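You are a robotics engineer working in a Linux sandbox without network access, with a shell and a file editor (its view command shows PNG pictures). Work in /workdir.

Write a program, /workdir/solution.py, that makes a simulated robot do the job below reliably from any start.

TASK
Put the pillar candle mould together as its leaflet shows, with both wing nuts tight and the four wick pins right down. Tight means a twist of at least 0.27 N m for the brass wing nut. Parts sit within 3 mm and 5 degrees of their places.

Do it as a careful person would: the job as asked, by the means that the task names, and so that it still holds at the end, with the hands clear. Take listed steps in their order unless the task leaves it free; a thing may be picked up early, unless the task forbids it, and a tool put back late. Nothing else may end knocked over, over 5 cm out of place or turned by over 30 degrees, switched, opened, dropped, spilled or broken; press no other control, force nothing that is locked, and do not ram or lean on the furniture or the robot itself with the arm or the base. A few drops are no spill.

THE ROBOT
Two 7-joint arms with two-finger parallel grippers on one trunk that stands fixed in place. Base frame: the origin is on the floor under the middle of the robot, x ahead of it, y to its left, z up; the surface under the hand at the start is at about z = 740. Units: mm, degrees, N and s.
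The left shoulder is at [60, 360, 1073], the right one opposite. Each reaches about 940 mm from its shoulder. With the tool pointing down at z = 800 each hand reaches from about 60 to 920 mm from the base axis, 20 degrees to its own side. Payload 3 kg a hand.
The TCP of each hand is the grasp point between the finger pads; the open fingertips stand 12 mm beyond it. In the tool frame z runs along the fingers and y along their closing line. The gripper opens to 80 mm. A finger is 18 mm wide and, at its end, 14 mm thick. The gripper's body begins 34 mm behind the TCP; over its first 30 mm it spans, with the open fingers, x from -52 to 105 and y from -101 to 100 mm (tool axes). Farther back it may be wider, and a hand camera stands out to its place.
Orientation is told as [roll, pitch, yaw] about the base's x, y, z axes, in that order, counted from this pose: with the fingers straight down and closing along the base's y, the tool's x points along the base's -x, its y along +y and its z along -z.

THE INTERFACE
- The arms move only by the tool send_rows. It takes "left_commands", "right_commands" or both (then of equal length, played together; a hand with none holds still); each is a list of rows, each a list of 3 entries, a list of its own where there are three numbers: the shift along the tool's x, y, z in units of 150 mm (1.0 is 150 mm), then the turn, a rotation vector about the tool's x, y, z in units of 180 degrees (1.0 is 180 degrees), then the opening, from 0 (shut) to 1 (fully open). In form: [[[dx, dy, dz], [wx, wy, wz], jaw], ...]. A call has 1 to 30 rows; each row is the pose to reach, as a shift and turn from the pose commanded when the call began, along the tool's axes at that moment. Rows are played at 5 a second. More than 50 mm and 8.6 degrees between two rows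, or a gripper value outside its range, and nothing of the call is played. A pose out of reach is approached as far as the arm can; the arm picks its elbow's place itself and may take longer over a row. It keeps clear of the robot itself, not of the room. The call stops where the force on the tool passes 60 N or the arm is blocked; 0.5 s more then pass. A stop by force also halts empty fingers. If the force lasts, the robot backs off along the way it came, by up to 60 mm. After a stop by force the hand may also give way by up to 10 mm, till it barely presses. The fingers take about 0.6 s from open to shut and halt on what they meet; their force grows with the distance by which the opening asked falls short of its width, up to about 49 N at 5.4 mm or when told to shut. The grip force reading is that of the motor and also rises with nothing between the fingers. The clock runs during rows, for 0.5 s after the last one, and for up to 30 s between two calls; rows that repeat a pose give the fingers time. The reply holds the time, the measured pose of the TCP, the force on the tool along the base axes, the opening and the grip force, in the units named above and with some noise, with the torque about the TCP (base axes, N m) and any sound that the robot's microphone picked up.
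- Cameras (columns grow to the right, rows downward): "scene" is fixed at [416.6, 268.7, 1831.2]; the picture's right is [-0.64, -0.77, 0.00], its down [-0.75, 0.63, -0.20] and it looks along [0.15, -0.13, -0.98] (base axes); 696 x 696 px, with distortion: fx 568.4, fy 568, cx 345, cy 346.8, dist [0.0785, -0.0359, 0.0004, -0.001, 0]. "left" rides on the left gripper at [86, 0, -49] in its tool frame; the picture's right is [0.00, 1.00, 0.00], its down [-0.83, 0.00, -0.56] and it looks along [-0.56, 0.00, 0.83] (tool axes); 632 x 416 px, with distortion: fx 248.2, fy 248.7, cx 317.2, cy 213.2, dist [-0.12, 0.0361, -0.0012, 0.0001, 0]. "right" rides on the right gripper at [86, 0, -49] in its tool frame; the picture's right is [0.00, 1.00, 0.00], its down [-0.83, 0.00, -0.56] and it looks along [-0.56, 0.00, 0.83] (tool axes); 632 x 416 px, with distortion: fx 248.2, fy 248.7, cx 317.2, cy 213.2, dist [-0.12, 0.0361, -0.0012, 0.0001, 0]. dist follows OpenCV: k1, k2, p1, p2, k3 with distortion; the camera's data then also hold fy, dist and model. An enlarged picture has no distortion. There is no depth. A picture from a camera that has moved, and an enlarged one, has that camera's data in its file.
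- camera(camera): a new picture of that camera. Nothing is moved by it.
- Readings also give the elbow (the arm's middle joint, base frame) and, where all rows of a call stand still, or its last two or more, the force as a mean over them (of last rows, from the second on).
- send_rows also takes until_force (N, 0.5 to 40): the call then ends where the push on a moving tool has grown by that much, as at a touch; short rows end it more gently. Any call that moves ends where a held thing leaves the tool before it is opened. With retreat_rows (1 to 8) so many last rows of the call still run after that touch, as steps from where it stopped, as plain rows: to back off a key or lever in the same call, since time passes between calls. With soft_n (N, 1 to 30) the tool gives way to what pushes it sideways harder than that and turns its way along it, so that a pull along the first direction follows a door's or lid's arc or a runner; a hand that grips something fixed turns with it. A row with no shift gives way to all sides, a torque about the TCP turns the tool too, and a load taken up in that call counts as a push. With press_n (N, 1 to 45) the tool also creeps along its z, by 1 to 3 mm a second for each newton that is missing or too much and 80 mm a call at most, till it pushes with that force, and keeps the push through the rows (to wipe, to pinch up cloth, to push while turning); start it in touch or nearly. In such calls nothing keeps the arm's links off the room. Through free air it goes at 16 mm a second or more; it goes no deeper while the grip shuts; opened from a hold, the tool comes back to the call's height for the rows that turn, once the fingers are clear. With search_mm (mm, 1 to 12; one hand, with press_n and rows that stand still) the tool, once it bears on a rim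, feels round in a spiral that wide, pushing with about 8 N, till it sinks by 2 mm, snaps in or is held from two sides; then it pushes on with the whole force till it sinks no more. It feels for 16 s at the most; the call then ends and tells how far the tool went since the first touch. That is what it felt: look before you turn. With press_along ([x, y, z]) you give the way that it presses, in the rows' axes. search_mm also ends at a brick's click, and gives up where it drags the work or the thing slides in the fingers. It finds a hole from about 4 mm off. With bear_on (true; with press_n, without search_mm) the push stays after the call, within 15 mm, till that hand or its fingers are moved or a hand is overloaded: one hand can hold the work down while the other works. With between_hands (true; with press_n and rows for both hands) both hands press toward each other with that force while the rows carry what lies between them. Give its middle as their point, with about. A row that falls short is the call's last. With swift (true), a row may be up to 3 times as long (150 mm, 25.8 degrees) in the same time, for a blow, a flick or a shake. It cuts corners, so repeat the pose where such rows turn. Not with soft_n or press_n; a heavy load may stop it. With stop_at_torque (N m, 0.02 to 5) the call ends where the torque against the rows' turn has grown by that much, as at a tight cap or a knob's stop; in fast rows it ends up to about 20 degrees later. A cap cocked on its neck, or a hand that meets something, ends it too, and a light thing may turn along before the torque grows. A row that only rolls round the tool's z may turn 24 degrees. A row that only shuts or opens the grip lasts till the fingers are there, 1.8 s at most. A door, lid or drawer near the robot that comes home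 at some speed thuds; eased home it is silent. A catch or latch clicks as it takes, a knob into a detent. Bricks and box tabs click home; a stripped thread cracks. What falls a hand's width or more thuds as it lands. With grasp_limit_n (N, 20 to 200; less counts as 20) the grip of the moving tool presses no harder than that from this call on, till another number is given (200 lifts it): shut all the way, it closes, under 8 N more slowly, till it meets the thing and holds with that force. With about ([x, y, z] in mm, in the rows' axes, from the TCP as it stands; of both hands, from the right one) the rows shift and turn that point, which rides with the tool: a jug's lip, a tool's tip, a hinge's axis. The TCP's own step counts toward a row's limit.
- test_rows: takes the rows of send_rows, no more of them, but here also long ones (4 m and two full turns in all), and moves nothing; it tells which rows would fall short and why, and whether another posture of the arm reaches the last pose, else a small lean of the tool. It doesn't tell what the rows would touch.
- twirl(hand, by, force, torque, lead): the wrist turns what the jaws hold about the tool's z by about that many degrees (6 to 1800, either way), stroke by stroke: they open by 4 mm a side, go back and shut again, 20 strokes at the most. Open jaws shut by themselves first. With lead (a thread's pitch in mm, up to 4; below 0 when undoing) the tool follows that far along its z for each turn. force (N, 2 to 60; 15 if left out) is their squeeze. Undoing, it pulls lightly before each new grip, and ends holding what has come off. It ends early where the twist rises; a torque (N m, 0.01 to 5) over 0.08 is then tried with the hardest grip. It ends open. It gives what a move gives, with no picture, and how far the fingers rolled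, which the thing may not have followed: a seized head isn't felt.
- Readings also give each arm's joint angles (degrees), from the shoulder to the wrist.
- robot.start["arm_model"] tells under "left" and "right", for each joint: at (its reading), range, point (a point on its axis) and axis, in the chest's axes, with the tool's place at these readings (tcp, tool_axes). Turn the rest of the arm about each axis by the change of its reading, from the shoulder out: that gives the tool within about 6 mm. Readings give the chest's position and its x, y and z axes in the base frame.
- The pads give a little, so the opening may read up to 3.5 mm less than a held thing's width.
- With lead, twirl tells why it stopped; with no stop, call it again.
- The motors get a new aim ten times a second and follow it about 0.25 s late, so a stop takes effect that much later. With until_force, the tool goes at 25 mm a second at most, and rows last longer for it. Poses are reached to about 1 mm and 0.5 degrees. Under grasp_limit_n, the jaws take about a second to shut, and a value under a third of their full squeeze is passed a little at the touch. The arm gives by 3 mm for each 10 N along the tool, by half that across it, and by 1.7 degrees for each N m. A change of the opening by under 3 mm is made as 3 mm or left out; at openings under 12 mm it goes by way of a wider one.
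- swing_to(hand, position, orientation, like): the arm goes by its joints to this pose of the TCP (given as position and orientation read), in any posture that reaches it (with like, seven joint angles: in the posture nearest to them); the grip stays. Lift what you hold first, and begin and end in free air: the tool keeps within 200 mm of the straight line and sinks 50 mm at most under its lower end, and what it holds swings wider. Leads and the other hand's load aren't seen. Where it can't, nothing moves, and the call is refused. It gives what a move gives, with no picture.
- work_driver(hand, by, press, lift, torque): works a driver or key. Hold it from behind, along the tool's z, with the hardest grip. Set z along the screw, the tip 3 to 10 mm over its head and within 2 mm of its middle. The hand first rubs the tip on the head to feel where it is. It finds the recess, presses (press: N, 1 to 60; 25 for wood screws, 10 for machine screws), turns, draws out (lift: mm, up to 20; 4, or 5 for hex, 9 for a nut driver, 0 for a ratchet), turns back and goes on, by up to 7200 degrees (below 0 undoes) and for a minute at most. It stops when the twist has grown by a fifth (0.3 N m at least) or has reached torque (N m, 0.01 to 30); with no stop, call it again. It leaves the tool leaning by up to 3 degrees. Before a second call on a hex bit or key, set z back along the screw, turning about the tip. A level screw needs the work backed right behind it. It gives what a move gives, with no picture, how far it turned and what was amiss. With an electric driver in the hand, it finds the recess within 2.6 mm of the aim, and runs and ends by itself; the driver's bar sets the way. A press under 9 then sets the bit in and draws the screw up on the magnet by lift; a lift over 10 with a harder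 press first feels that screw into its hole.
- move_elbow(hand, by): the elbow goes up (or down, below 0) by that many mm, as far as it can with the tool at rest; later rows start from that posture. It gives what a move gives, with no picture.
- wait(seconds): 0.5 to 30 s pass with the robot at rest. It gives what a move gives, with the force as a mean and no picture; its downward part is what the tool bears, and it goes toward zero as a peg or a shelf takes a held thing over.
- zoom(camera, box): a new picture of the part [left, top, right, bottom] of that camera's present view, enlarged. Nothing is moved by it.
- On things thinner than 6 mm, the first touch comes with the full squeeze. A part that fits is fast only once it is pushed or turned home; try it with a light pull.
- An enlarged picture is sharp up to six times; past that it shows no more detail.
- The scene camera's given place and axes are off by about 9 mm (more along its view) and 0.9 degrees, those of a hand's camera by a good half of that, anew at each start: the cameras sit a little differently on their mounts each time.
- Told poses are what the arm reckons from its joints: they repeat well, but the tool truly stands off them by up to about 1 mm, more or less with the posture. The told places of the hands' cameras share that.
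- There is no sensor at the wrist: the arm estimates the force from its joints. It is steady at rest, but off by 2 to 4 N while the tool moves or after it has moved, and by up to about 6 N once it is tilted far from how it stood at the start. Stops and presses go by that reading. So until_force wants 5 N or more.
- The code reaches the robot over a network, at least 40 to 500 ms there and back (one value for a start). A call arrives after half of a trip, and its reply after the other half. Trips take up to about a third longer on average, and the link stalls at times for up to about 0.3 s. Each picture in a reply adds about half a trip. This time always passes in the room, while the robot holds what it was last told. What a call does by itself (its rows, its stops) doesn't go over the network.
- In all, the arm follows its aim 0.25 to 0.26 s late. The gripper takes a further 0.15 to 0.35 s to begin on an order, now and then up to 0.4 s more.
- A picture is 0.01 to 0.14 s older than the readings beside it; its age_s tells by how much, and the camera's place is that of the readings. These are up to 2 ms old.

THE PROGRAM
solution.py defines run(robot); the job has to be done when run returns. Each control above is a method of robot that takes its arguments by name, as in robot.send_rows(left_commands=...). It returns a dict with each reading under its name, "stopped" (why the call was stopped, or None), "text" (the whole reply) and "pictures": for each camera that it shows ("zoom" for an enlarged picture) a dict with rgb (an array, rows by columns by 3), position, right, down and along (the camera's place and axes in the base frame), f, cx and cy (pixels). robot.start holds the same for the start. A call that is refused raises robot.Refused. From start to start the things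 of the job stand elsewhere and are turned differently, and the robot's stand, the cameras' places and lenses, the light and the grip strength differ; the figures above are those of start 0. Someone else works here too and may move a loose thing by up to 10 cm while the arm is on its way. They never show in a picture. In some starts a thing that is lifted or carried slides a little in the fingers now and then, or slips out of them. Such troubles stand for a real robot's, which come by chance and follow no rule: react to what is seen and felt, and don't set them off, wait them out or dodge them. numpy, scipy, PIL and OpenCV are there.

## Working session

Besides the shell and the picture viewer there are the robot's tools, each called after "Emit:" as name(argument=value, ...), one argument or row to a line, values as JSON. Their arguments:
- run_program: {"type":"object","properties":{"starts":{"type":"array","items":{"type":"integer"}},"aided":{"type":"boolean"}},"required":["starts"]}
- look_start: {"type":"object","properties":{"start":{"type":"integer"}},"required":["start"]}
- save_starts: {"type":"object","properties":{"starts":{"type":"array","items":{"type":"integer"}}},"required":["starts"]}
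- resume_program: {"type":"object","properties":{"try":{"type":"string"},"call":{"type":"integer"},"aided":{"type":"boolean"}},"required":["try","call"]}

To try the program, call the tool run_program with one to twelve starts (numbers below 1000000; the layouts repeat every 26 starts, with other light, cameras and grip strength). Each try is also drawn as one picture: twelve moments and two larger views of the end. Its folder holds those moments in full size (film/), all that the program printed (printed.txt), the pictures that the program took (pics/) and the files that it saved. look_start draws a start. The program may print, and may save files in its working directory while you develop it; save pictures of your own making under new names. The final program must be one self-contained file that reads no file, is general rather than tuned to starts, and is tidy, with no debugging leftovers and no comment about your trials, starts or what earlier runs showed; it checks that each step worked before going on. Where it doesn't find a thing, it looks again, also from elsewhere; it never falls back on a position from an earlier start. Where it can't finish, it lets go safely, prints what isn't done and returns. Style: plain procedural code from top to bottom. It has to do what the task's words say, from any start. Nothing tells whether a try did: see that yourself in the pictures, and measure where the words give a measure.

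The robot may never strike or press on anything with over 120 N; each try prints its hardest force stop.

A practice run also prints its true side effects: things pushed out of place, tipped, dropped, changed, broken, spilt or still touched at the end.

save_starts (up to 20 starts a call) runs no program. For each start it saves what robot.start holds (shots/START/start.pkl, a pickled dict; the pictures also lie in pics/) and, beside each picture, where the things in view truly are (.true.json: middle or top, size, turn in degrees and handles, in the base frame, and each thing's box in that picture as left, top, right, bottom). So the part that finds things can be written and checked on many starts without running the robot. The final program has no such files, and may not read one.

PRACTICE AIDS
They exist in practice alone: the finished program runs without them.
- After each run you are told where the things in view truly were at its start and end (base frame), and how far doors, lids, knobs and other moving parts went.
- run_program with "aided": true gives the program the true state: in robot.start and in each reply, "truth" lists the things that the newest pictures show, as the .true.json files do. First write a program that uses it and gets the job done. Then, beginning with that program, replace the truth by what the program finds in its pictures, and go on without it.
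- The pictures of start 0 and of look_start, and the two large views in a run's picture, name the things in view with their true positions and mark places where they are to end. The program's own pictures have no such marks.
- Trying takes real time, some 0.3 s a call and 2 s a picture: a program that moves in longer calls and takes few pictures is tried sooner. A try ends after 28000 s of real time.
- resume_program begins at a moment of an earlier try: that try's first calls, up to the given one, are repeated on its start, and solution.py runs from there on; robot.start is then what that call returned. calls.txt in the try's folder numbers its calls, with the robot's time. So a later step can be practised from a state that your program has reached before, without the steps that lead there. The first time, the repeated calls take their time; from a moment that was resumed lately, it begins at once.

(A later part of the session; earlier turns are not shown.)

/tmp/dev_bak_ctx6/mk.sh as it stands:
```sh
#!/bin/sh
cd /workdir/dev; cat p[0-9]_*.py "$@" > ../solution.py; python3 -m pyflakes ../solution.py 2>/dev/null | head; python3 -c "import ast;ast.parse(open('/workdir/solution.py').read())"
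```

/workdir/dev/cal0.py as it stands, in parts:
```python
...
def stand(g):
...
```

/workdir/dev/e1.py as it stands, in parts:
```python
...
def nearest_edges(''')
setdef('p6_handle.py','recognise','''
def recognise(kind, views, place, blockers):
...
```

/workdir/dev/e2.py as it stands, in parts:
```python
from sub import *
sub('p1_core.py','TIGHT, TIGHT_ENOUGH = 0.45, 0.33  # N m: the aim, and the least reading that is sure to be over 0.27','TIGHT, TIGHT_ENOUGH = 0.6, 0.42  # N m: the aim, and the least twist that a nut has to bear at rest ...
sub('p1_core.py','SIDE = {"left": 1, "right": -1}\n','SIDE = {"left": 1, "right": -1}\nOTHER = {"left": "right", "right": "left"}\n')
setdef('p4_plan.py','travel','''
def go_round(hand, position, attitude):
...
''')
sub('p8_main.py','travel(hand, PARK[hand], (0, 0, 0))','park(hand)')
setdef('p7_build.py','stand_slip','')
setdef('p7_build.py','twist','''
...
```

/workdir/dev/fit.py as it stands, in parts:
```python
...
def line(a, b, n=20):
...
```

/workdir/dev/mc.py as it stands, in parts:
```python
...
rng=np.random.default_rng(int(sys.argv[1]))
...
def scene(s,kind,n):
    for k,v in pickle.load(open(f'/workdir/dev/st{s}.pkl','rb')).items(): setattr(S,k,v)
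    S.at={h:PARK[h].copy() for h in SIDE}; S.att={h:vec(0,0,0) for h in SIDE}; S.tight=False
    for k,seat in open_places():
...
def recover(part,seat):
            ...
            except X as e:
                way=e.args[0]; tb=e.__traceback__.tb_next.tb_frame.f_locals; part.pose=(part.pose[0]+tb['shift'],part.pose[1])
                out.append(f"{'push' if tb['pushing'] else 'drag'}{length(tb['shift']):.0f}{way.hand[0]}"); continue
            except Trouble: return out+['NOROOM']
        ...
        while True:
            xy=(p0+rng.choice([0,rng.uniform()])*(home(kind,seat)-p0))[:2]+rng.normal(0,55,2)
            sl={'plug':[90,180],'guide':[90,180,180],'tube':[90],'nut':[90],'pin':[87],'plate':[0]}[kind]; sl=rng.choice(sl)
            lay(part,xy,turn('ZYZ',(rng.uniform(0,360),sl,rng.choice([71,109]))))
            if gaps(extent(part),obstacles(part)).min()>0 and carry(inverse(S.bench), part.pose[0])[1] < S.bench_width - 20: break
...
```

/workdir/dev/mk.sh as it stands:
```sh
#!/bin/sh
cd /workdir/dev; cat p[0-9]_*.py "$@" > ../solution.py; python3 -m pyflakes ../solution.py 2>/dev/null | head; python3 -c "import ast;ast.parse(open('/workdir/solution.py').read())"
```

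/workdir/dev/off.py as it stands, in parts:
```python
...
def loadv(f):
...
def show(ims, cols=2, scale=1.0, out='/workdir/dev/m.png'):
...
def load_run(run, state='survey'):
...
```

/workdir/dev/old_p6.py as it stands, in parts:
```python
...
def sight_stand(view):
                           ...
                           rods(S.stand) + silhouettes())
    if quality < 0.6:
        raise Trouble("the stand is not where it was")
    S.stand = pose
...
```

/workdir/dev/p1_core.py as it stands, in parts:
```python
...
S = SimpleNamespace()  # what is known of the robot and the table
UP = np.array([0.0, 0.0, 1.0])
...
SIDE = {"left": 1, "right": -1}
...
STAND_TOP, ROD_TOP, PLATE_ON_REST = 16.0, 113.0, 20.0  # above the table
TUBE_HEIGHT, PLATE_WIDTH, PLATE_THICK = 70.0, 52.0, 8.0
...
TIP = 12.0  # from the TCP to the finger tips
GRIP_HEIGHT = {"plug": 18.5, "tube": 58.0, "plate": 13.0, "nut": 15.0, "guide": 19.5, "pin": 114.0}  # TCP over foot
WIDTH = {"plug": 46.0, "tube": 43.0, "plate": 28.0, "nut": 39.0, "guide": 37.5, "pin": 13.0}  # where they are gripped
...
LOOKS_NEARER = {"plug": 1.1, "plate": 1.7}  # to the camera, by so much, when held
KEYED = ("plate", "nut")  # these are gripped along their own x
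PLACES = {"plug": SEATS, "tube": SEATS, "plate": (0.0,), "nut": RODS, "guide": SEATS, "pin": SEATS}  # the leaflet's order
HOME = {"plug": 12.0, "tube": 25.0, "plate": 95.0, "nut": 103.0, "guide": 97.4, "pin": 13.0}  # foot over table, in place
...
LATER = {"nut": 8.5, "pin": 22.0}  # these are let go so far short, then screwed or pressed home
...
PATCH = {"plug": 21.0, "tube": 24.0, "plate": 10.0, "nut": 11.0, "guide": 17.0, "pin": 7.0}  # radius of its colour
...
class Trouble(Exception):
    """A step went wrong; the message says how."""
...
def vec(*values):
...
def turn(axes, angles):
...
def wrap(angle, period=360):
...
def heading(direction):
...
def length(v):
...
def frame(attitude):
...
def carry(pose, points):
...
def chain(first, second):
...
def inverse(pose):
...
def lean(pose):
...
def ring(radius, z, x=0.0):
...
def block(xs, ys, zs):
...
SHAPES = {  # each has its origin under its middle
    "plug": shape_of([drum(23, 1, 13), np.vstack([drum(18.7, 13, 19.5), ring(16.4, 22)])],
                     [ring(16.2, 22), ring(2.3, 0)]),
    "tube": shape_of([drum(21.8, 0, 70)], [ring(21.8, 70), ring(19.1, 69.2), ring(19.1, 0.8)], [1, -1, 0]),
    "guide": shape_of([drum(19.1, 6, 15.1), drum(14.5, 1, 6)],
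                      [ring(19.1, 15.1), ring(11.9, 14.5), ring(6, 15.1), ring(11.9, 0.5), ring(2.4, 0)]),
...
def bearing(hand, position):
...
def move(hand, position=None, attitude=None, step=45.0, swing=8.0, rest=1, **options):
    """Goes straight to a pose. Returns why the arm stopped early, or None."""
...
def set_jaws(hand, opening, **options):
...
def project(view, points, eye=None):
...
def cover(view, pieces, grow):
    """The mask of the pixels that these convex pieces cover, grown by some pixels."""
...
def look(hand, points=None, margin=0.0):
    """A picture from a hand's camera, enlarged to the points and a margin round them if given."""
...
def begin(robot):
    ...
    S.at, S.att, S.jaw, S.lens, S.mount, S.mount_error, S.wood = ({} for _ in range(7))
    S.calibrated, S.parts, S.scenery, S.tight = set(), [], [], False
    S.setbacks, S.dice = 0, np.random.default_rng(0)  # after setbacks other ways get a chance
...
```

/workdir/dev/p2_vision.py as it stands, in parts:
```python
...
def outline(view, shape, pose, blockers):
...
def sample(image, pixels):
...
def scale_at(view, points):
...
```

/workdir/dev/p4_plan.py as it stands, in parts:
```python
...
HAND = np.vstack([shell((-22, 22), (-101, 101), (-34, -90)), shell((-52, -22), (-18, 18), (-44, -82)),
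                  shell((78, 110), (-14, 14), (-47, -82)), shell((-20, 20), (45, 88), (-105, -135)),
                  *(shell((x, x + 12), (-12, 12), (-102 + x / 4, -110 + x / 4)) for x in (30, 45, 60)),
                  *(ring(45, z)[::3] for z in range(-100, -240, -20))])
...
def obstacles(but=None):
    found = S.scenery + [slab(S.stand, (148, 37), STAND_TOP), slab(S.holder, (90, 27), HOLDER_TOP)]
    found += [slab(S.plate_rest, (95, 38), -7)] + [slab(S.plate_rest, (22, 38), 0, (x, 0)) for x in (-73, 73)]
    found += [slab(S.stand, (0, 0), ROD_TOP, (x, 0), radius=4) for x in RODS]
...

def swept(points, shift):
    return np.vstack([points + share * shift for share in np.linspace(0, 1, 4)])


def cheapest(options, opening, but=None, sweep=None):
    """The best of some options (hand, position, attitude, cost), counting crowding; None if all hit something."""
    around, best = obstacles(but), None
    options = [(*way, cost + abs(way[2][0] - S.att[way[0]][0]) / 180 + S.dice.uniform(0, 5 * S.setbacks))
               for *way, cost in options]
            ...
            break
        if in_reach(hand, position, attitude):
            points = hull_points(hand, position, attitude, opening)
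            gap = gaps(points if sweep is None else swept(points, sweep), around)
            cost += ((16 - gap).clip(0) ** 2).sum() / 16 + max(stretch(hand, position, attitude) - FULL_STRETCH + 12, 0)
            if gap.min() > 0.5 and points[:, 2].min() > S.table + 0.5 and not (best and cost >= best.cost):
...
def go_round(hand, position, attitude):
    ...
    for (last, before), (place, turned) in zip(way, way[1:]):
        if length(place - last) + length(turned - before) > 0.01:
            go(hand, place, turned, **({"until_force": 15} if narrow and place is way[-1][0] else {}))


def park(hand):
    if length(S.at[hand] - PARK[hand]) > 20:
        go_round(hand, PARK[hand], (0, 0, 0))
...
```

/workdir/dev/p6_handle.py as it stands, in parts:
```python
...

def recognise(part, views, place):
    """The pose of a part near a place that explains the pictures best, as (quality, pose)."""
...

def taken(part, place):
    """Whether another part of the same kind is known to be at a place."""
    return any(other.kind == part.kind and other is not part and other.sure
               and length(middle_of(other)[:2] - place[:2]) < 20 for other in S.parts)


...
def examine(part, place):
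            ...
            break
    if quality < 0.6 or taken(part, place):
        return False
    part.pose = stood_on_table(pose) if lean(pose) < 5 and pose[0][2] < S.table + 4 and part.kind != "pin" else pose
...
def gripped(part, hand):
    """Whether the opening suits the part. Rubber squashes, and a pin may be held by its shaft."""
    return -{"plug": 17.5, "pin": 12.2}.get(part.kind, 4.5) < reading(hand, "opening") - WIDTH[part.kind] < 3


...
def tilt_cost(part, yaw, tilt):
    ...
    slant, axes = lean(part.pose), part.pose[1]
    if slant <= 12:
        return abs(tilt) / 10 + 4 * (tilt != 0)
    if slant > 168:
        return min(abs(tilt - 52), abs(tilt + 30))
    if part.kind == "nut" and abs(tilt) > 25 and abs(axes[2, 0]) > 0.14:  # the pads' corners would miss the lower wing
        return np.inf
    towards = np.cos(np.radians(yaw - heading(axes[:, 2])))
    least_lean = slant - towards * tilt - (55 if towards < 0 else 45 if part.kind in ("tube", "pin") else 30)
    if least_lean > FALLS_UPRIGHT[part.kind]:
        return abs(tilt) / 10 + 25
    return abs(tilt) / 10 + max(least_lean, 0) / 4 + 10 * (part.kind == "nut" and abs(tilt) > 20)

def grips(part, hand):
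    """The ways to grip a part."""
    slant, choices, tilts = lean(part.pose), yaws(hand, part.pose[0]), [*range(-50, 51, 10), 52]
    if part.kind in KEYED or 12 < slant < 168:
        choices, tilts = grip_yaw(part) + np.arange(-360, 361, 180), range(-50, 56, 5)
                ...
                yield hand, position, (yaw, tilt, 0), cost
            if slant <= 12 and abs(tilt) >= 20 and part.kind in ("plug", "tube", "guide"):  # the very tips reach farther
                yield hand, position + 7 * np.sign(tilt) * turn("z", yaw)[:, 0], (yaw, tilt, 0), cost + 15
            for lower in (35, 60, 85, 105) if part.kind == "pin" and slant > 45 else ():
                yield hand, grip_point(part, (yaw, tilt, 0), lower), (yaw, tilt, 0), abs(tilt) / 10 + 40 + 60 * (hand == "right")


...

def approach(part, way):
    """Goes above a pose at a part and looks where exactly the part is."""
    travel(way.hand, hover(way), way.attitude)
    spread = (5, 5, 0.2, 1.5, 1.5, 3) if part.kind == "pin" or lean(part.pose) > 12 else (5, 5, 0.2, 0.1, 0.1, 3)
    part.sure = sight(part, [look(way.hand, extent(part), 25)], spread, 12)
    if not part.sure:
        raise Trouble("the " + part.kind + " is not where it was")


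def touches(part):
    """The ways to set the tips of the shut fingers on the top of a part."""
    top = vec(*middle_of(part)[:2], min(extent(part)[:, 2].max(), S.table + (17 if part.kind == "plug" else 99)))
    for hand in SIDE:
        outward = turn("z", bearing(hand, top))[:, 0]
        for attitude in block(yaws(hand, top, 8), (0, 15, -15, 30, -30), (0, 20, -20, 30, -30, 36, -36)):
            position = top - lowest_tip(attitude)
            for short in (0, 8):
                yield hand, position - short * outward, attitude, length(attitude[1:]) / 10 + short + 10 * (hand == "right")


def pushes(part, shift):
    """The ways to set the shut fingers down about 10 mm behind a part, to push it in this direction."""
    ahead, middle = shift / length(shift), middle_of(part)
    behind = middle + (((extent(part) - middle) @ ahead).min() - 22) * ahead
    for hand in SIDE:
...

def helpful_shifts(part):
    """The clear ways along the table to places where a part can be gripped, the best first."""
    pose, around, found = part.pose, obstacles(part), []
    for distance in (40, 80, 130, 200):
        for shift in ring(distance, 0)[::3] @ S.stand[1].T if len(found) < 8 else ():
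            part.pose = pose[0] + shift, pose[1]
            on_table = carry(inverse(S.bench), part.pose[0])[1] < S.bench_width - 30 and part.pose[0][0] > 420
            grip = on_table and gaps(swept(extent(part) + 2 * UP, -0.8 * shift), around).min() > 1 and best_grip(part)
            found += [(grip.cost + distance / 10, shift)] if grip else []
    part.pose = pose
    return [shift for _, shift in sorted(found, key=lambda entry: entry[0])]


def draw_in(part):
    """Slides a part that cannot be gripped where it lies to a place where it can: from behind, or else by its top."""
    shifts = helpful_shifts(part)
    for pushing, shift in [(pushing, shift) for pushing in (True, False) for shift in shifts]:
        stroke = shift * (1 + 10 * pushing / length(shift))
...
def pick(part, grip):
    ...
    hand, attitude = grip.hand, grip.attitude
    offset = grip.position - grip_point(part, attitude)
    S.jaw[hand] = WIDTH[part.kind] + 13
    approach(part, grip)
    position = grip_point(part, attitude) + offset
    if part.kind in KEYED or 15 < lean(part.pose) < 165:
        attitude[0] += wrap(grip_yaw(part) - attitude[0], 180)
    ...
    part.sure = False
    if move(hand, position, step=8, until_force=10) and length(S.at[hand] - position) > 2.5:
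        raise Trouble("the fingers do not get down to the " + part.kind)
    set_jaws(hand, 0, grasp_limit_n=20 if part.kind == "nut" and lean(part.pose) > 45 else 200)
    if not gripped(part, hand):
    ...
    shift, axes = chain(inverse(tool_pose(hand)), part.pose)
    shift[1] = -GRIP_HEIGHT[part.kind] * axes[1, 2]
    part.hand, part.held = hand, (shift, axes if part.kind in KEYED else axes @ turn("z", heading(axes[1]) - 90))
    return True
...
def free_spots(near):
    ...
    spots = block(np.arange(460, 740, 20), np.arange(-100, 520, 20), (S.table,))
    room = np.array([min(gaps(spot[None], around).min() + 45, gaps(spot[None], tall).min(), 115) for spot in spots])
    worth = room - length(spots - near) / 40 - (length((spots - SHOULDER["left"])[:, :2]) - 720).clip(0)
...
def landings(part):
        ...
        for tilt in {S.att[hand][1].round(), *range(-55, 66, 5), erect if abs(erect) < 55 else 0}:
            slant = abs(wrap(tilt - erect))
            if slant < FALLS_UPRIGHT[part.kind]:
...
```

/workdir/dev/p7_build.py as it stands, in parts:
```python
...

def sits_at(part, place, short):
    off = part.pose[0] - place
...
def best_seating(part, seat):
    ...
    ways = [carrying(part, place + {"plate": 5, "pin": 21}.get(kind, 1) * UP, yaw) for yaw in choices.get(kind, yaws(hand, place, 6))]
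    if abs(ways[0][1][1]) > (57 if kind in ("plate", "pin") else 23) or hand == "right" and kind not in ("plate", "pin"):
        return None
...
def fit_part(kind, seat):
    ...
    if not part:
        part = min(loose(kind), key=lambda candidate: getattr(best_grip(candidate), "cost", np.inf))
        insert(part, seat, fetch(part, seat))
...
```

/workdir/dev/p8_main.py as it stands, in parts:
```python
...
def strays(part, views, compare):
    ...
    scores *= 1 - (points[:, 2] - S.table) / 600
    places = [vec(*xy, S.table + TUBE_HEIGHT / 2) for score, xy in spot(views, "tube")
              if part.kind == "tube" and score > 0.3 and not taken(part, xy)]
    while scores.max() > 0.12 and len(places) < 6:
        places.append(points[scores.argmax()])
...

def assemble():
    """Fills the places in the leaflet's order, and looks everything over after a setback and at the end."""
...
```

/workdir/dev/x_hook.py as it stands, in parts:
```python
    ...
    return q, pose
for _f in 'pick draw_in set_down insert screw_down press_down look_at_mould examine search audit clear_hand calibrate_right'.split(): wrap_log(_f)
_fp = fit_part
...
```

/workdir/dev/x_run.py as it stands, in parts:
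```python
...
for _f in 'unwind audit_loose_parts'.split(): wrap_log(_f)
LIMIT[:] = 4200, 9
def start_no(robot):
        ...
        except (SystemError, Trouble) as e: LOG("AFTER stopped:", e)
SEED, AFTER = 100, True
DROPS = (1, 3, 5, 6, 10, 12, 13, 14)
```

View /workdir/dev/m.png

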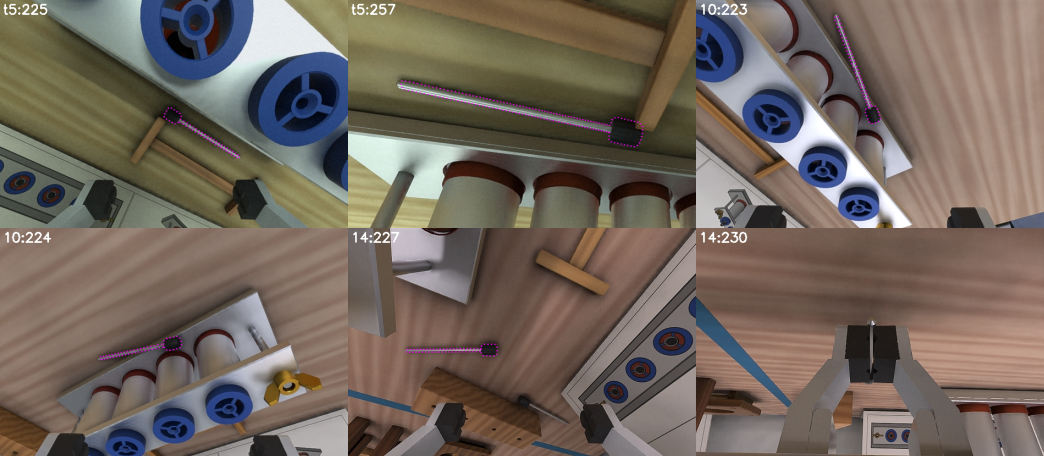

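```bash
cd /workdir/dev; grep -n "def load_run" -A8 off.py; cat > t.py <<'EOF'
exec(open('/workdir/dev/off.py').read())
import re
ims=[]
for s in (5,10,14,12,15,4):
    run=f'048_start{s}'; load_run(run,'end'); d=f'/workdir/runs/{run}/'
    best=None
    for f in sorted(glob.glob(d+'v*.pkl'))[::-1][:60]:
        v=loadv(f)
        if v.hand!='left': continue
        g=np.stack(np.meshgrid(np.arange(-130,130,.5),np.arange(-60,60,.5)),-1); P=carry(S.plate_rest,np.dstack([g,np.full(g.shape[:2],-2)]).reshape(-1,3))
        px=project(v,P)
        ins=((px>0).all(1)&(px<vec(*v.rgb.shape[1::-1])).all(1)).mean()
        e=carry(inverse(S.plate_rest),v.eye[0]); sc=ins-abs(e[1])/e[2]-abs(e[0])/e[2]/2
        if best is None or sc>best[0]: best=sc,v,px.reshape(g.shape)
    im=sample(best[1].rgb,best[2]).copy()
    for x in (-95,-51,51,95): cv2.line(im,(2*(x+130),44),(2*(x+130),196),(255,0,255))
    for y in (-38,38): cv2.line(im,(70,2*(y+60)),(450,2*(y+60)),(255,0,255))
    ims.append(im)
show(ims,3,0.7)
EOF
python3 t.py
```

```text
67:def load_run(run, state='survey'):
68-    d=sorted(glob.glob(f'/workdir/runs/{run}*/'),key=len)[0]
69-    for k,v in pickle.load(open(d+state+'.state','rb')).items(): setattr(S,k,v)
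70-    def V(a,b=None):
71-        out=[loadv(d+f'v{i:03d}.pkl') for i in range(a,(b or a)+1)]
72-        for v in out: v.eye=nudged(v.told,S.mount_error[v.hand])
73-        return out
74-    return V
75-RUNS={s:f'037_start{s}' for s in (3,5,6,7,8,9,12,14,15,26)}; RUNS.update({s:f'036_start{s}' for s in (1,2,4,10)})
```

View /workdir/dev/m.png

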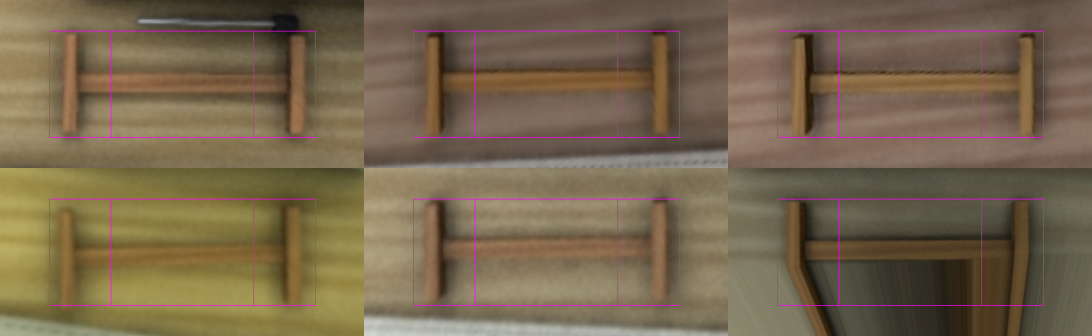

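```bash
cd /workdir/dev; mkdir -p bak9; cp p[0-9]_*.py bak9/; cat > e_tmp.py <<'EOF'
from sub import *
P4,P6,P7,P8='p4_plan.py','p6_handle.py','p7_build.py','p8_main.py'
sub(P4,'''                  shell((78, 110), (-14, 14), (-47, -82)), shell((-20, 20), (45, 88), (-105, -135)),
''','''                  shell((-29, 29), (-72, 72), (-76, -108)), shell((-20, 20), (45, 88), (-105, -135)),
                  shell((78, 110), (-14, 14), (-47, -82)),
''')
sub(P4,'[slab(S.plate_rest, (95, 38), -7)] + [slab(S.plate_rest, (22, 38), 0, (x, 0)) for x in (-73, 73)]',
       '[slab(S.plate_rest, (81, 10), -7)] + [slab(S.plate_rest, (7.5, 38), 0, (x, 0)) for x in (-81, 81)]')
setdef(P4,'swept','''def swept(points, shift):
    return np.vstack([points + share * shift for share in np.linspace(0, 1, int(2 + length(shift) / 20))])


def balked(position, attitude):
    """Whether the hand has met something on its way to nearly this pose before."""
    return any(length(position - place) < 12 and length(attitude - turned) < 15 for place, turned in S.balked)
''')
sub(P4,'''        if in_reach(hand, position, attitude):
            points = hull_points(hand, position, attitude, opening)
            gap = gaps(points if sweep is None else swept(points, sweep), around)
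''','''        ends = [position] if sweep is None else [position, position + sweep]
        if all(in_reach(hand, end, attitude) for end in ends) and not balked(position, attitude):
            points = hull_points(hand, position, attitude, opening)
            gap = gaps(points, around)
            if sweep is not None and gap.min() > 0.5:
                gap = gaps(swept(points, sweep), around)
''')
sub('p1_core.py','S.calibrated, S.parts, S.scenery, S.tight = set(), [], [], False','S.calibrated, S.parts, S.scenery, S.balked, S.tight = set(), [], [], [], False')

setdef(P6,'recognise','''def best_offset(views, shape, pose, offsets):
    """The one of some offsets of a pose that the pictures' edges bear out best."""
    votes = np.zeros(len(offsets))
    for view in views:
        edge, normals, shades = (values[::3] for values in outline(view, shape, pose, ()))
        if len(edge) >= 10:
            step = 1.4 * scale_at(view, carry(pose, edge))
            pixels = project(view, np.vstack(carry(pose, edge) + offsets[:, None])).reshape(len(offsets), -1, 2)
            votes += np.sqrt(contrast(cv2.GaussianBlur(view.soft, (0, 0), 0.6 * step), pixels, normals * step, shades)).mean(1)
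    return offsets[votes.argmax()]


def posed_at(kind, middle, axes):
    """The pose with a part's middle at a place, or over it if the table is in the way."""
    trial = supposed(kind, (np.zeros(3), axes))
    x, y, z = middle - middle_of(trial)
    return vec(x, y, max(z, S.table - extent(trial)[:, 2].min())), axes


def guesses(kind, views, colours, place):
    """Sets of poses near a place for a part that is looked for, the likeliest set first."""
    if kind in ("plate", "tube"):  # bare metal has no colour of its own
        poses = [posed_at(kind, place, axes) for axes in postures(kind)]
        yield poses
        offsets = block(range(-54, 55, 3), range(-54, 55, 3), range(-16, 33, 8))
        yield [(pose[0] + best_offset(views, SHAPES[kind], pose, offsets), pose[1]) for pose in poses]
        return
    points = block(place[0] + np.arange(-90, 91, 3), place[1] + np.arange(-90, 91, 3), S.table + np.arange(5, 150, 3))
    for _ in range(3):
        patch = points[(patches(kind, views, colours, points) * (1 - length(points - place) / 300)).argmax()]
        yield [posed_at(kind, patch, axes) for axes in postures(kind)]
        blobs = [cv2.connectedComponents(np.uint8(colour > 0.2))[1] for colour in colours]
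        colours = [colour * ~np.isin(blob, blob[cover(view, [patch + ring(PATCH[kind], 0)], 0)])
                   for view, colour, blob in zip(views, colours, blobs)]


def recognise(part, views, place):
    """The pose of a part near a place that explains the pictures best, as (quality, pose)."""
    kind, blockers, reach = part.kind, rods(S.stand), 6 if part.kind == "pin" else 12
    colours, found = [colouring(part, view) for view in views], []
    for poses in guesses(kind, views, colours, place):
        for guess in sorted(poses, key=lambda pose: -support(views, SHAPES[kind], pose, blockers, reach))[:10]:
            trial = supposed(kind, guess)
            screens = [piece for piece in silhouettes(part) if any(in_front(view, piece, trial) for view in views)]
            pose, quality, _ = fit(views, visible_shape(trial), guess, (8, 8, 8, 12, 12, 12), reach, blockers + screens)
            solids = [carry(pose, solid) for solid in solids_of(kind)]
            if kind not in ("tube", "plate"):
                inside = [colour[cover(view, solids[:1], 0)] for view, colour in zip(views, colours)]
                quality *= ramp(min(pixels.sum() / max(len(pixels), 1) for pixels in inside), 0.05, 0.25)
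            quality *= not taken(part, middle_of(supposed(kind, pose)))
            found.append((quality - max(S.table - 1.5 - np.vstack(solids)[:, 2].min(), 0) / 20, pose))
        if max(quality for quality, _ in found) > 0.72:
            break
    return max(found, key=lambda entry: entry[0])
''')
setdef(P6,'taken','''def taken(part, place):
    """Whether another part of the same kind is known to be at a place, and not just under it."""
    offsets = [place - middle_of(other) for other in S.parts if other.kind == part.kind and other is not part and other.sure]
    return any(length(offset[:2]) < PATCH[part.kind] and offset[2] < PATCH[part.kind] / 2 for offset in offsets)
''')
sub(P6,'    if quality < 0.6 or taken(part, place):\n','    if quality < 0.6:\n')
sub(P8,'''    places = [vec(*xy, S.table + TUBE_HEIGHT / 2) for score, xy in spot(views, "tube")
              if part.kind == "tube" and score > 0.3 and not taken(part, xy)]
''','''    standing = [vec(*xy, S.table + TUBE_HEIGHT / 2) for score, xy in spot(views, "tube") if score > 0.3]
    places = [place for place in standing if part.kind == "tube" and not taken(part, place)]
''')
setdef(P6,'approach','''def approach(part, way):
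    """Goes above a pose at a part and looks where exactly the part is, from elsewhere if it is hidden from there."""
    opening, place = S.jaw[way.hand], middle_of(part)
    travel(way.hand, hover(way), way.attitude)
    spread = (5, 5, 0.2, 1.5, 1.5, 3) if part.kind == "pin" or lean(part.pose) > 5 else (5, 5, 0.2, 0.1, 0.1, 3)
    if not sight(part, [look(way.hand, extent(part), 25)], spread, 12):
        part.sure = examine(part, place)
        if not part.sure or length(middle_of(part) - place) > 12:
            raise Trouble("the " + part.kind + " is not where it was")
        S.jaw[way.hand] = opening
        travel(way.hand, hover(way), way.attitude)
''')
sub(P6,'    if slant <= 12:\n        return abs(tilt) / 10 + 4 * (tilt != 0)\n',
 '''    towards = np.cos(np.radians(yaw - heading(axes[:, 2])))
    if slant <= ASKEW:
        return abs(tilt - towards * slant) / 10 + 4 * (tilt != 0) + slant * (1 - abs(towards)) / 2
''')
sub(P6,'''        return np.inf
    towards = np.cos(np.radians(yaw - heading(axes[:, 2])))
''','''        return np.inf
''')
sub(P6,'    if slant > 168:\n','    if slant >= 180 - ASKEW:\n')
sub(P6,'if part.kind in KEYED or 12 < slant < 168:','if part.kind in KEYED or ASKEW < slant < 180 - ASKEW:')
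sub(P6,'if slant <= 12 and abs(tilt) >= 20','if slant <= ASKEW and abs(tilt) >= 20')
sub(P6,'if part.kind in KEYED or 15 < lean(part.pose) < 165:','if part.kind in KEYED or ASKEW + 3 < lean(part.pose) < 177 - ASKEW:')
sub('p1_core.py','KEYED = (','ASKEW = 22.0  # the closing fingers straighten a round part that leans less than this\nKEYED = (')
sub(P6,'''    shift[1] = -GRIP_HEIGHT[part.kind] * axes[1, 2]
''','''    if part.kind not in KEYED and lean(part.pose) > 5:
        straighten = Rotation.align_vectors([axes[:, 2] * (1, 0, 1)], [axes[:, 2]])[0].as_matrix()
        shift, axes = straighten @ shift, straighten @ axes
    shift[1] = -GRIP_HEIGHT[part.kind] * axes[1, 2]
''')
sub(P6,'''    room = np.array([min(gaps(spot[None], around).min() + 45,''','''    spots = spots[edge_distance(spots) > 70]
    room = np.array([min(gaps(spot[None], around).min() + 45,''')
sub(P6,'def touches(part):','''def edge_distance(points):
    """How far places lie from the left edge of the table."""
    return S.bench_width - carry(inverse(S.bench), points)[..., 1]


def rolls(part):
    return part.kind in ("tube", "pin") and lean(part.pose) > 45


def touches(part):''')
setdef(P6,'touches','''def touches(part):
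    """The ways to set the tips of the shut fingers on the top of a part, or their end flat on a pin's shaft."""
    top = vec(*middle_of(part)[:2], min(extent(part)[:, 2].max(), floor_under(part) + (17 if part.kind == "plug" else 99)))
    for hand in SIDE:
        outward = turn("z", bearing(hand, top))[:, 0]
        for attitude in block(yaws(hand, top, 8), (0, 15, -15, 22, -22, 30, -30), (0, 20, -20, 30, -30, 36, -36)):
            cost, down = length(attitude[1:]) / 10 + 10 * (hand == "right"), frame(attitude)[:, 2]
            if part.kind == "pin":
                for along in (15, 35, 55, 75):
                    lift = 2 + TIP * abs(down @ part.pose[1][:, 2])
                    yield hand, carry(part.pose, (0, 0, along)) - TIP * down + lift * UP, attitude, cost + abs(attitude[2]) / 2
            else:
                for short in (0, 8):
                    yield hand, top - lowest_tip(attitude) - short * outward, attitude, cost + 2 * short
''')
setdef(P6,'helpful_shifts','''def helpful_shifts(part):
    """The clear ways along the table to places where a part can be gripped, the best first."""
    pose, points, around, found = part.pose, extent(part)[::5] + 2 * UP, obstacles(part), []
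    grazing = min(gaps(points, around).min(), 0) - 3
    for direction in ring(1, 0)[::3] @ (turn("z", grip_yaw(part)) if rolls(part) else S.stand[1]).T:
        for distance in (40, 80, 130, 200, 280):
            part.pose = pose[0] + distance * direction, pose[1]
            on_table = edge_distance(extent(part)).min() > 20 and extent(part)[:, 0].min() > 340
            if not on_table or gaps(swept(points, distance * direction), around).min() < grazing:
                break
            grip = best_grip(part)
            found += [(grip.cost + distance / 10, distance * direction)] if grip else []
            if grip and grip.cost < 15:
                break
    part.pose = pose
    return [shift for _, shift in sorted(found, key=lambda entry: entry[0])]
''')
setdef(P6,'draw_in','''def best_stroke(part):
    """How to slide a part to where it can be gripped, as (way, stroke, whether it is pushed rather than dragged by its top)."""
    shifts = helpful_shifts(part)
    for shift in shifts[:20]:
        stroke = shift * (1 + 10 / length(shift))
        way = cheapest(pushes(part, shift), 0, part, stroke)
        if way and cheapest([(way.hand, way.position, way.attitude, 0)], 0):
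            return way, stroke, True
    for shift in [shift for shift in shifts if not rolls(part) or abs(wrap(heading(shift) - grip_yaw(part), 180)) < 5][:12]:
        way = cheapest(touches(part), 0, part, shift)
        if way:
            return way, shift, False
    raise Trouble("there is no room to grip the " + part.kind)


def draw_in(part):
    """Slides a part that cannot be gripped where it lies towards a place where it can."""
    way, stroke, pushing = best_stroke(part)
    hand, planned, S.jaw[way.hand] = way.hand, extent(part).mean(0), 60
    approach(part, way)
    position = way.position + extent(part).mean(0) - planned
    if length(position - way.position) > 2.5 and not cheapest([(hand, position, way.attitude, 0)], 0, part):
        return
    set_jaws(hand, 0)
    go(hand, vec(*position[:2], S.at[hand][2]))
    part.sure = False
    move(hand, position - (0 if pushing else 15) * UP, step=3, until_force=7)
    if S.at[hand][2] > position[2] + 6:
        S.balked.append((position, way.attitude))
        raise Trouble("the fingers do not get down to the " + part.kind)
    position[2] = S.at[hand][2] - (0 if pushing else 2)
    go(hand, position)
    go(hand, position + stroke, step=5, until_force=25)
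    go(hand, S.at[hand] + 50 * UP)
    part.pose = part.pose[0] + stroke * (0.9 if pushing else 0.6), part.pose[1]
    confirm(part)
''')
sub(P6,'''length(S.at[hand] - position) > 2.5:
        raise''','''length(S.at[hand] - position) > 2.5:
        S.balked.append((position, attitude))
        raise''')
sub(P4,'''        if length(place - last) + length(turned - before) > 0.01:
            go(hand, place, turned, **({"until_force": 15} if narrow and place is way[-1][0] else {}))
''','''        if length(place - last) + length(turned - before) > 0.01:
            stopped = move(hand, place, turned, **({"until_force": 15} if narrow and place is way[-1][0] else {}))
            if stopped:
                S.balked += [] if load_of(hand) else way[-1:]
                raise Trouble("the arm stopped on its way: " + stopped)
''')
sub(P4,'''    """Whether the hand has met something on its way to nearly this pose before."""
    return any(length(position - place) < 12 and length(attitude - turned) < 15 for place, turned in S.balked)''',
'''    """Whether the hand has been stopped before on its way down to nearly this pose."""
    return any(length((position - place)[:2]) < 12 and position[2] < place[2] + 12 and length(attitude - turned) < 15
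               for place, turned in S.balked)''')

setdef(P7,'fetch','''def take(part):
    """Takes a part up, after making room for the hand if need be."""
    for _ in range(8):
        moved = part if best_grip(part) else in_the_way(part) or part
        grip = best_grip(moved)
        if not grip:
            draw_in(moved)
        elif pick(moved, grip):
            if moved is part:
                return
            set_down(moved)
    raise Trouble("the " + part.kind + " cannot be taken up")


def fetch(part, seat):
    """Takes a part up so that it can go into its place, by way of a better spot if need be. Returns the yaw for it."""
    for _ in range(6):
        take(part)
        seating = best_seating(part, seat)
        if seating:
            return seating.attitude[0]
        set_down(part)
    raise Trouble("no grip on the " + part.kind + " suits its place")
''')
setdef(P8,'audit','''def find_mould():
    """Pictures of the mould, which is looked for from above if it has moved far."""
    try:
        return look_at_mould()
    except Trouble:
        kind, top = ("plate", HOME["nut"]) if occupant("plate", 0) else ("stand", STAND_TOP)
        place, axes = find_bar(overview(), kind, top)[1]
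        shift_mould((vec(*place[:2], S.table), axes @ turn("z", 180 * (axes[:, 0] @ S.stand[1][:, 0] < 0))))
        return look_at_mould()


def on_mould(part):
    points = np.vstack([extent(part), extent(part).mean(0)])
    return (abs(carry(inverse(S.stand), points)[:, :2]) < (140, PLATE_WIDTH / 2)).all(1).any()


def audit_mould(views):
    """Checks the uppermost parts of the mould. Those that are not in place count as loose again."""
    roofed = any(part.kind == "plate" and on_mould(part) for part in S.parts)
    for kind, seat in reversed([(kind, seat) for kind, seats in PLACES.items() for seat in seats]):
        part, hosts = occupant(kind, seat), [host_of(other.kind, other.seat) for other in S.parts if other.seat is not None]
        if not part or any(host is part for host in hosts) or kind == "tube" and roofed:
            continue
        part.sure = seen_in_place(part, views, 0 if part.done else LATER.get(kind, 0))
        if not part.sure:
            print("A", kind, "is not in its place.")
            part.seat, part.done = None, False
''')
setdef(P8,'assemble','''def gather():
    """Finds the loose parts that are in doubt, and takes stray ones off the mould. Returns whether any lay on it."""
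    for part in S.parts:
        if part.seat is None and not part.sure:
            locate(part)
    astray = [part for part in S.parts if part.seat is None and part.kind != "plate" and on_mould(part)]
    for part in sorted(astray, key=lambda part: -middle_of(part)[2]):
        take(part)
        set_down(part)
    return bool(astray)


def look_things_over():
    for hand in SIDE:
        clear_hand(hand)
    views = find_mould()
    if open_places():
        audit_loose_parts()
    audit_mould(look_at_mould() if gather() else views)


def assemble():
    """Fills the places in the leaflet's order, and looks everything over after a setback and at the end."""
    doubt, mishaps = False, 0
    while S.setbacks < 8 and mishaps < 25:
        try:
            if doubt or not open_places():
                look_things_over()
            gather()
            if not open_places():
                return
            kind, seat = open_places()[0]
            if kind == "tube":
                stand_nuts_up()
            if kind == "guide" and not S.tight:
                tighten_nuts()
            fit_part(kind, seat)
            doubt, S.setbacks = False, 0
        except (Trouble, S.robot.Refused) as trouble:
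            print("Setback:", trouble)
            doubt, mishaps, S.setbacks = True, mishaps + 1, S.setbacks + 1
''')
sub('x_hook.py',' audit clear_hand',' audit_mould clear_hand')
EOF
python3 e_tmp.py; python3 -c "import scipy;print(scipy.__version__)"; ./mk.sh x_hook.py x_run.py; nproc; python3 rt.py 048 13:61 6:125 15:plug
```

```text
1.16.1
2
13:61 tube 0.30>0.98 l0 z35; (10s)
6:125 nut 0.40>0.88 l1 z0; (7s)
15:35 plug 0.45>0.46 l57 z17; 15:51 plug 0.91>0.91 l1 z2; (3s)
```

```bash
cd /workdir/dev; cat > e_tmp.py <<'EOF'
from sub import *
P4,P6,P7,P8='p4_plan.py','p6_handle.py','p7_build.py','p8_main.py'
sub(P8,'''def on_mould(part):
    points = np.vstack([extent(part), extent(part).mean(0)])
    return (abs(carry(inverse(S.stand), points)[:, :2]) < (140, PLATE_WIDTH / 2)).all(1).any()


''','')
sub(P7,'def sits_at(','''def on_mould(part):
    points = np.vstack([extent(part), extent(part).mean(0)])
    return (abs(carry(inverse(S.stand), points)[:, :2]) < (140, PLATE_WIDTH / 2)).all(1).any()


def sits_at(''')
sub(P8,'part.seat is None and part.kind != "plate" and on_mould(part)]','part.seat is None and part.kind not in ("plate", "pin") and on_mould(part)]')
sub(P7,'''key=lambda candidate: getattr(best_grip(candidate), "cost", np.inf))''','''key=lambda one: getattr(best_grip(one), "cost", 2000) - 1000 * on_mould(one))''')
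sub('mc.py',"part.pose[0]+tb['shift']","part.pose[0]+tb['stroke']*(1-10*tb['pushing']/length(tb['stroke']))")
sub('mc.py',"length(tb['shift'])","length(tb['stroke'])")
sub('mc.py',"S.tight=False","S.tight=False; S.balked=[]")
sub('mc.py',"+rng.normal(0,55,2)\n","+rng.normal(0,55,2)\n            if NEAR: xy=home(kind,seat)[:2]+rng.normal(0,55,2)\n")
sub('mc.py',"class X","import os; NEAR=os.environ.get('NEAR')\nclass X")
EOF
python3 e_tmp.py; (NEAR=1 OMP_NUM_THREADS=1 timeout 550 python3 mc.py 1 22 pin > /tmp/mc1.txt 2>&1 &  NEAR=1 OMP_NUM_THREADS=1 timeout 550 python3 mc.py 2 7 tube nut guide > /tmp/mc2.txt 2>&1; wait); cat /tmp/mc1.txt /tmp/mc2.txt | sed 's/  */ /g'
```

```text
pin 0 8 87 [592 95] [ 45 -103] push50l l0c26 >87 l45c5 ok 8s
pin 1 3 87 [747 81] [88 73] NOROOM 3s
pin 2 7 87 [518 244] [-107 -137] l0c25 >87 l45c5 ok 1s
pin 3 3 87 [674 348] [-167 -33] l0c40 >87 l45c5 ok 1s
pin 4 7 87 [622 -63] [193 -16] l0c40 >87 l45c5 ok 1s
pin 5 15 87 [507 397] [-248 -140] l45c5 ok 0s
pin 6 8 87 [685 -26] [158 0] l0c40 >87 l45c5 ok 1s
pin 7 5 87 [516 249] [ -1 -93] l0c41 >87 l45c5 ok 1s
pin 8 15 87 [729 212] [-69 87] push140l l-30c32 >87 l45c5 ok 6s
pin 9 6 87 [638 299] [-167 23] l0c40 >87 l45c7 ok 1s
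pin 10 10 87 [733 278] [-136 66] l-30c38 >87 l45c5 ok 1s
pin 11 4 87 [592 90] [-10 -91] l0c40 >87 l45c5 ok 1s
pin 12 3 87 [723 99] [73 48] NOROOM 3s
pin 13 12 87 [591 290] [ 11 -56] push50r l30c44 >87 l45c10 ok 9s
pin 14 26 87 [721 319] [-190 21] l0c40 >87 l45c5 ok 1s
pin 15 15 87 [691 213] [-69 49] drag130l l5c48 >87 l45c5 ok 12s
pin 16 6 87 [568 140] [ -9 -48] drag200l l0c26 >87 l45c5 ok 11s
pin 17 13 87 [676 58] [49 52] NOROOM 2s
pin 18 3 87 [748 353] [-182 40] l0c40 >87 l45c5 ok 1s
pin 19 6 87 [561 6] [126 -56] l0c41 >87 l45c5 ok 1s
pin 20 6 87 [552 -47] [179 -66] l-30c32 >87 l45c5 ok 1s
pin 21 1 87 [707 77] [-16 57] NOROOM 3s
tube 0 14 90 [588 253] [-58 -88] l5c33 >85 l45c5 >0 l0c0 ok 2s
tube 1 4 90 [576 97] [ -13 -108] l15c42 >85 l45c5 >0 l0c0 ok 2s
tube 2 5 90 [498 315] [ -68 -109] l35c17 >5 l0c0 ok 1s
tube 3 14 90 [548 223] [ -25 -126] l-10c26 >85 l45c5 >0 l0c0 ok 2s
tube 4 26 90 [710 -40] [165 68] l0c27 >85 l-30c4 >0 l0c0 ok 1s
tube 5 5 90 [572 429] [-179 -30] drag40l l35c24 >5 l0c0 ok 4s
tube 6 26 90 [679 329] [-193 -22] drag80l l35c12 >5 l0c0 ok 4s
nut 0 10 90 [724 317] [-174 56] push50l l-5c9 >35 l0c1 ok 2s
nut 1 8 90 [644 -38] [174 -40] drag80l l-20c8 >20 l0c0 ok 6s
nut 2 15 90 [682 317] [-173 38] push90l l-20c6 >20 l0c0 ok 2s
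nut 3 10 90 [767 312] [-169 99] l0c26 >85 l-20c6 >20 l0c0 ok 1s
nut 4 3 90 [738 39] [131 70] drag80r l0c9 >35 l0c0 ok 6s
nut 5 15 90 [640 -39] [184 6] drag40l l0c11 >35 l0c0 ok 8s
nut 6 5 90 [678 463] [-209 77] push50l l25c21 >35 l0c0 ok 2s
guide 0 10 180 [581 47] [ 96 -86] l-30c0 >90 l-20c6 >15 l0c0 ok 2s
guide 1 1 180 [744 -4] [ 62 100] drag40l l20c36 >180 l52c0 >93 l-25c6 >10 l0c0 ok 11s
guide 2 6 180 [686 85] [47 69] l-30c11 >90 l-20c6 >15 l0c0 ok 2s
guide 3 9 90 [710 116] [27 57] l-20c26 >15 l0c0 ok 1s
guide 4 2 180 [699 229] [-46 61] l-20c53 >100 l-25c6 >10 l0c0 ok 2s
guide 5 26 180 [733 123] [ 1 65] l-20c28 >100 l-30c5 >5 l0c0 ok 2s
guide 6 3 180 [843 142] [ 15 161] l-20c24 >100 l-30c5 >5 l0c0 ok 2s
```

```bash
cd /workdir/dev; cat > e_tmp.py <<'EOF'
from sub import *
P4,P6,P7,P8='p4_plan.py','p6_handle.py','p7_build.py','p8_main.py'
sub(P6,'''            for lower in (35, 60, 85, 105) if part.kind == "pin" and slant > 45 else ():
                yield hand, grip_point(part, (yaw, tilt, 0), lower), (yaw, tilt, 0), abs(tilt) / 10 + 40 + 60 * (hand == "right")
''','''    if part.kind == "pin" and slant > 45:
        yield from makeshift_grips(part, hand)
''')
sub(P6,'def grips(part, hand):','''def makeshift_grips(pin, hand):
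    """The ways to grip a lying pin across its shaft, or by the two ends of its knob with a finger over the shaft."""
    for yaw, skew, tilt in block(grip_yaw(pin) + np.arange(-360, 361, 180), (0, -12, 12, -24, 24), range(-50, 51, 10)):
        cost = 40 + abs(tilt) / 10 + abs(skew) + 60 * (hand == "right")
        across, lengthwise = (yaw + skew, tilt, 0), (yaw + skew + 90, tilt, 0)
        for lower in (0, 35, 60, 85, 105):
            yield hand, grip_point(pin, across, lower), across, cost
        for aside in (0, -5, 5):
            yield hand, middle_of(pin) - frame(lengthwise) @ (aside, 0, TIP + 2.4), lengthwise, cost + 15 + abs(aside)


def grips(part, hand):''')
sub(P6,'''    offset = grip.position - grip_point(part, attitude)
''','''    offset, planned = grip.position - grip_point(part, attitude), grip_yaw(part)
''')
sub(P6,'''    if part.kind in KEYED or ASKEW + 3 < lean(part.pose) < 177 - ASKEW:
        attitude[0] += wrap(grip_yaw(part) - attitude[0], 180)
''','''    if part.kind in KEYED or ASKEW < lean(part.pose) < 180 - ASKEW:
        attitude[0] += wrap(grip_yaw(part) - planned, 180)
''')
sub(P6,'''        straighten = Rotation.align_vectors([axes[:, 2] * (1, 0, 1)], [axes[:, 2]])[0].as_matrix()
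''','''        square = axes[:, 2] * ((1, 0, 1) if abs(axes[1, 2]) < 0.7 else (0, 1, 0))
        straighten = Rotation.align_vectors([square], [axes[:, 2]])[0].as_matrix()
''')
sub(P6,'- WIDTH[part.kind] < 3\n','- WIDTH[part.kind] < 4\n')
sub(P6,'slant = abs(wrap(tilt - erect))','slant = lean(chain((spot, frame((0, tilt, 0))), part.held))')
sub(P7,'if abs(ways[0][1][1]) > (57','if length(ways[0][1][1:]) > (57')
EOF
python3 e_tmp.py; (NEAR=1 OMP_NUM_THREADS=1 timeout 550 python3 mc.py 1 70 pin > /tmp/mc1.txt 2>&1 &  OMP_NUM_THREADS=1 timeout 550 python3 mc.py 3 25 plug tube nut guide > /tmp/mc2.txt 2>&1; wait); wc -l /tmp/mc?.txt; cat /tmp/mc1.txt /tmp/mc2.txt | sed 's/  */ /g' | grep -v " ok "
```

```text
   70 /tmp/mc1.txt
  100 /tmp/mc2.txt
  170 total
pin 12 3 87 [723 99] [73 48] NOROOM 10s
pin 24 5 87 [660 197] [56 49] NOROOM 7s
pin 64 3 87 [725 59] [113 55] NOROOM 9s
guide 1 15 180 [ 868 -131] [270 236] NOROOM 11s
```

```bash
cd /workdir/dev; sed -i 's/^LIMIT\[:\] = 4200, 9/LIMIT[:] = 4800, 9/; s/^SEED, AFTER = 100, True/SEED, AFTER = 200, True/; s/^DROPS = .*/DROPS = (1, 3, 5, 6, 10, 13)/' x_run.py; ./mk.sh x_hook.py x_run.py
```

```text
(no output)
```

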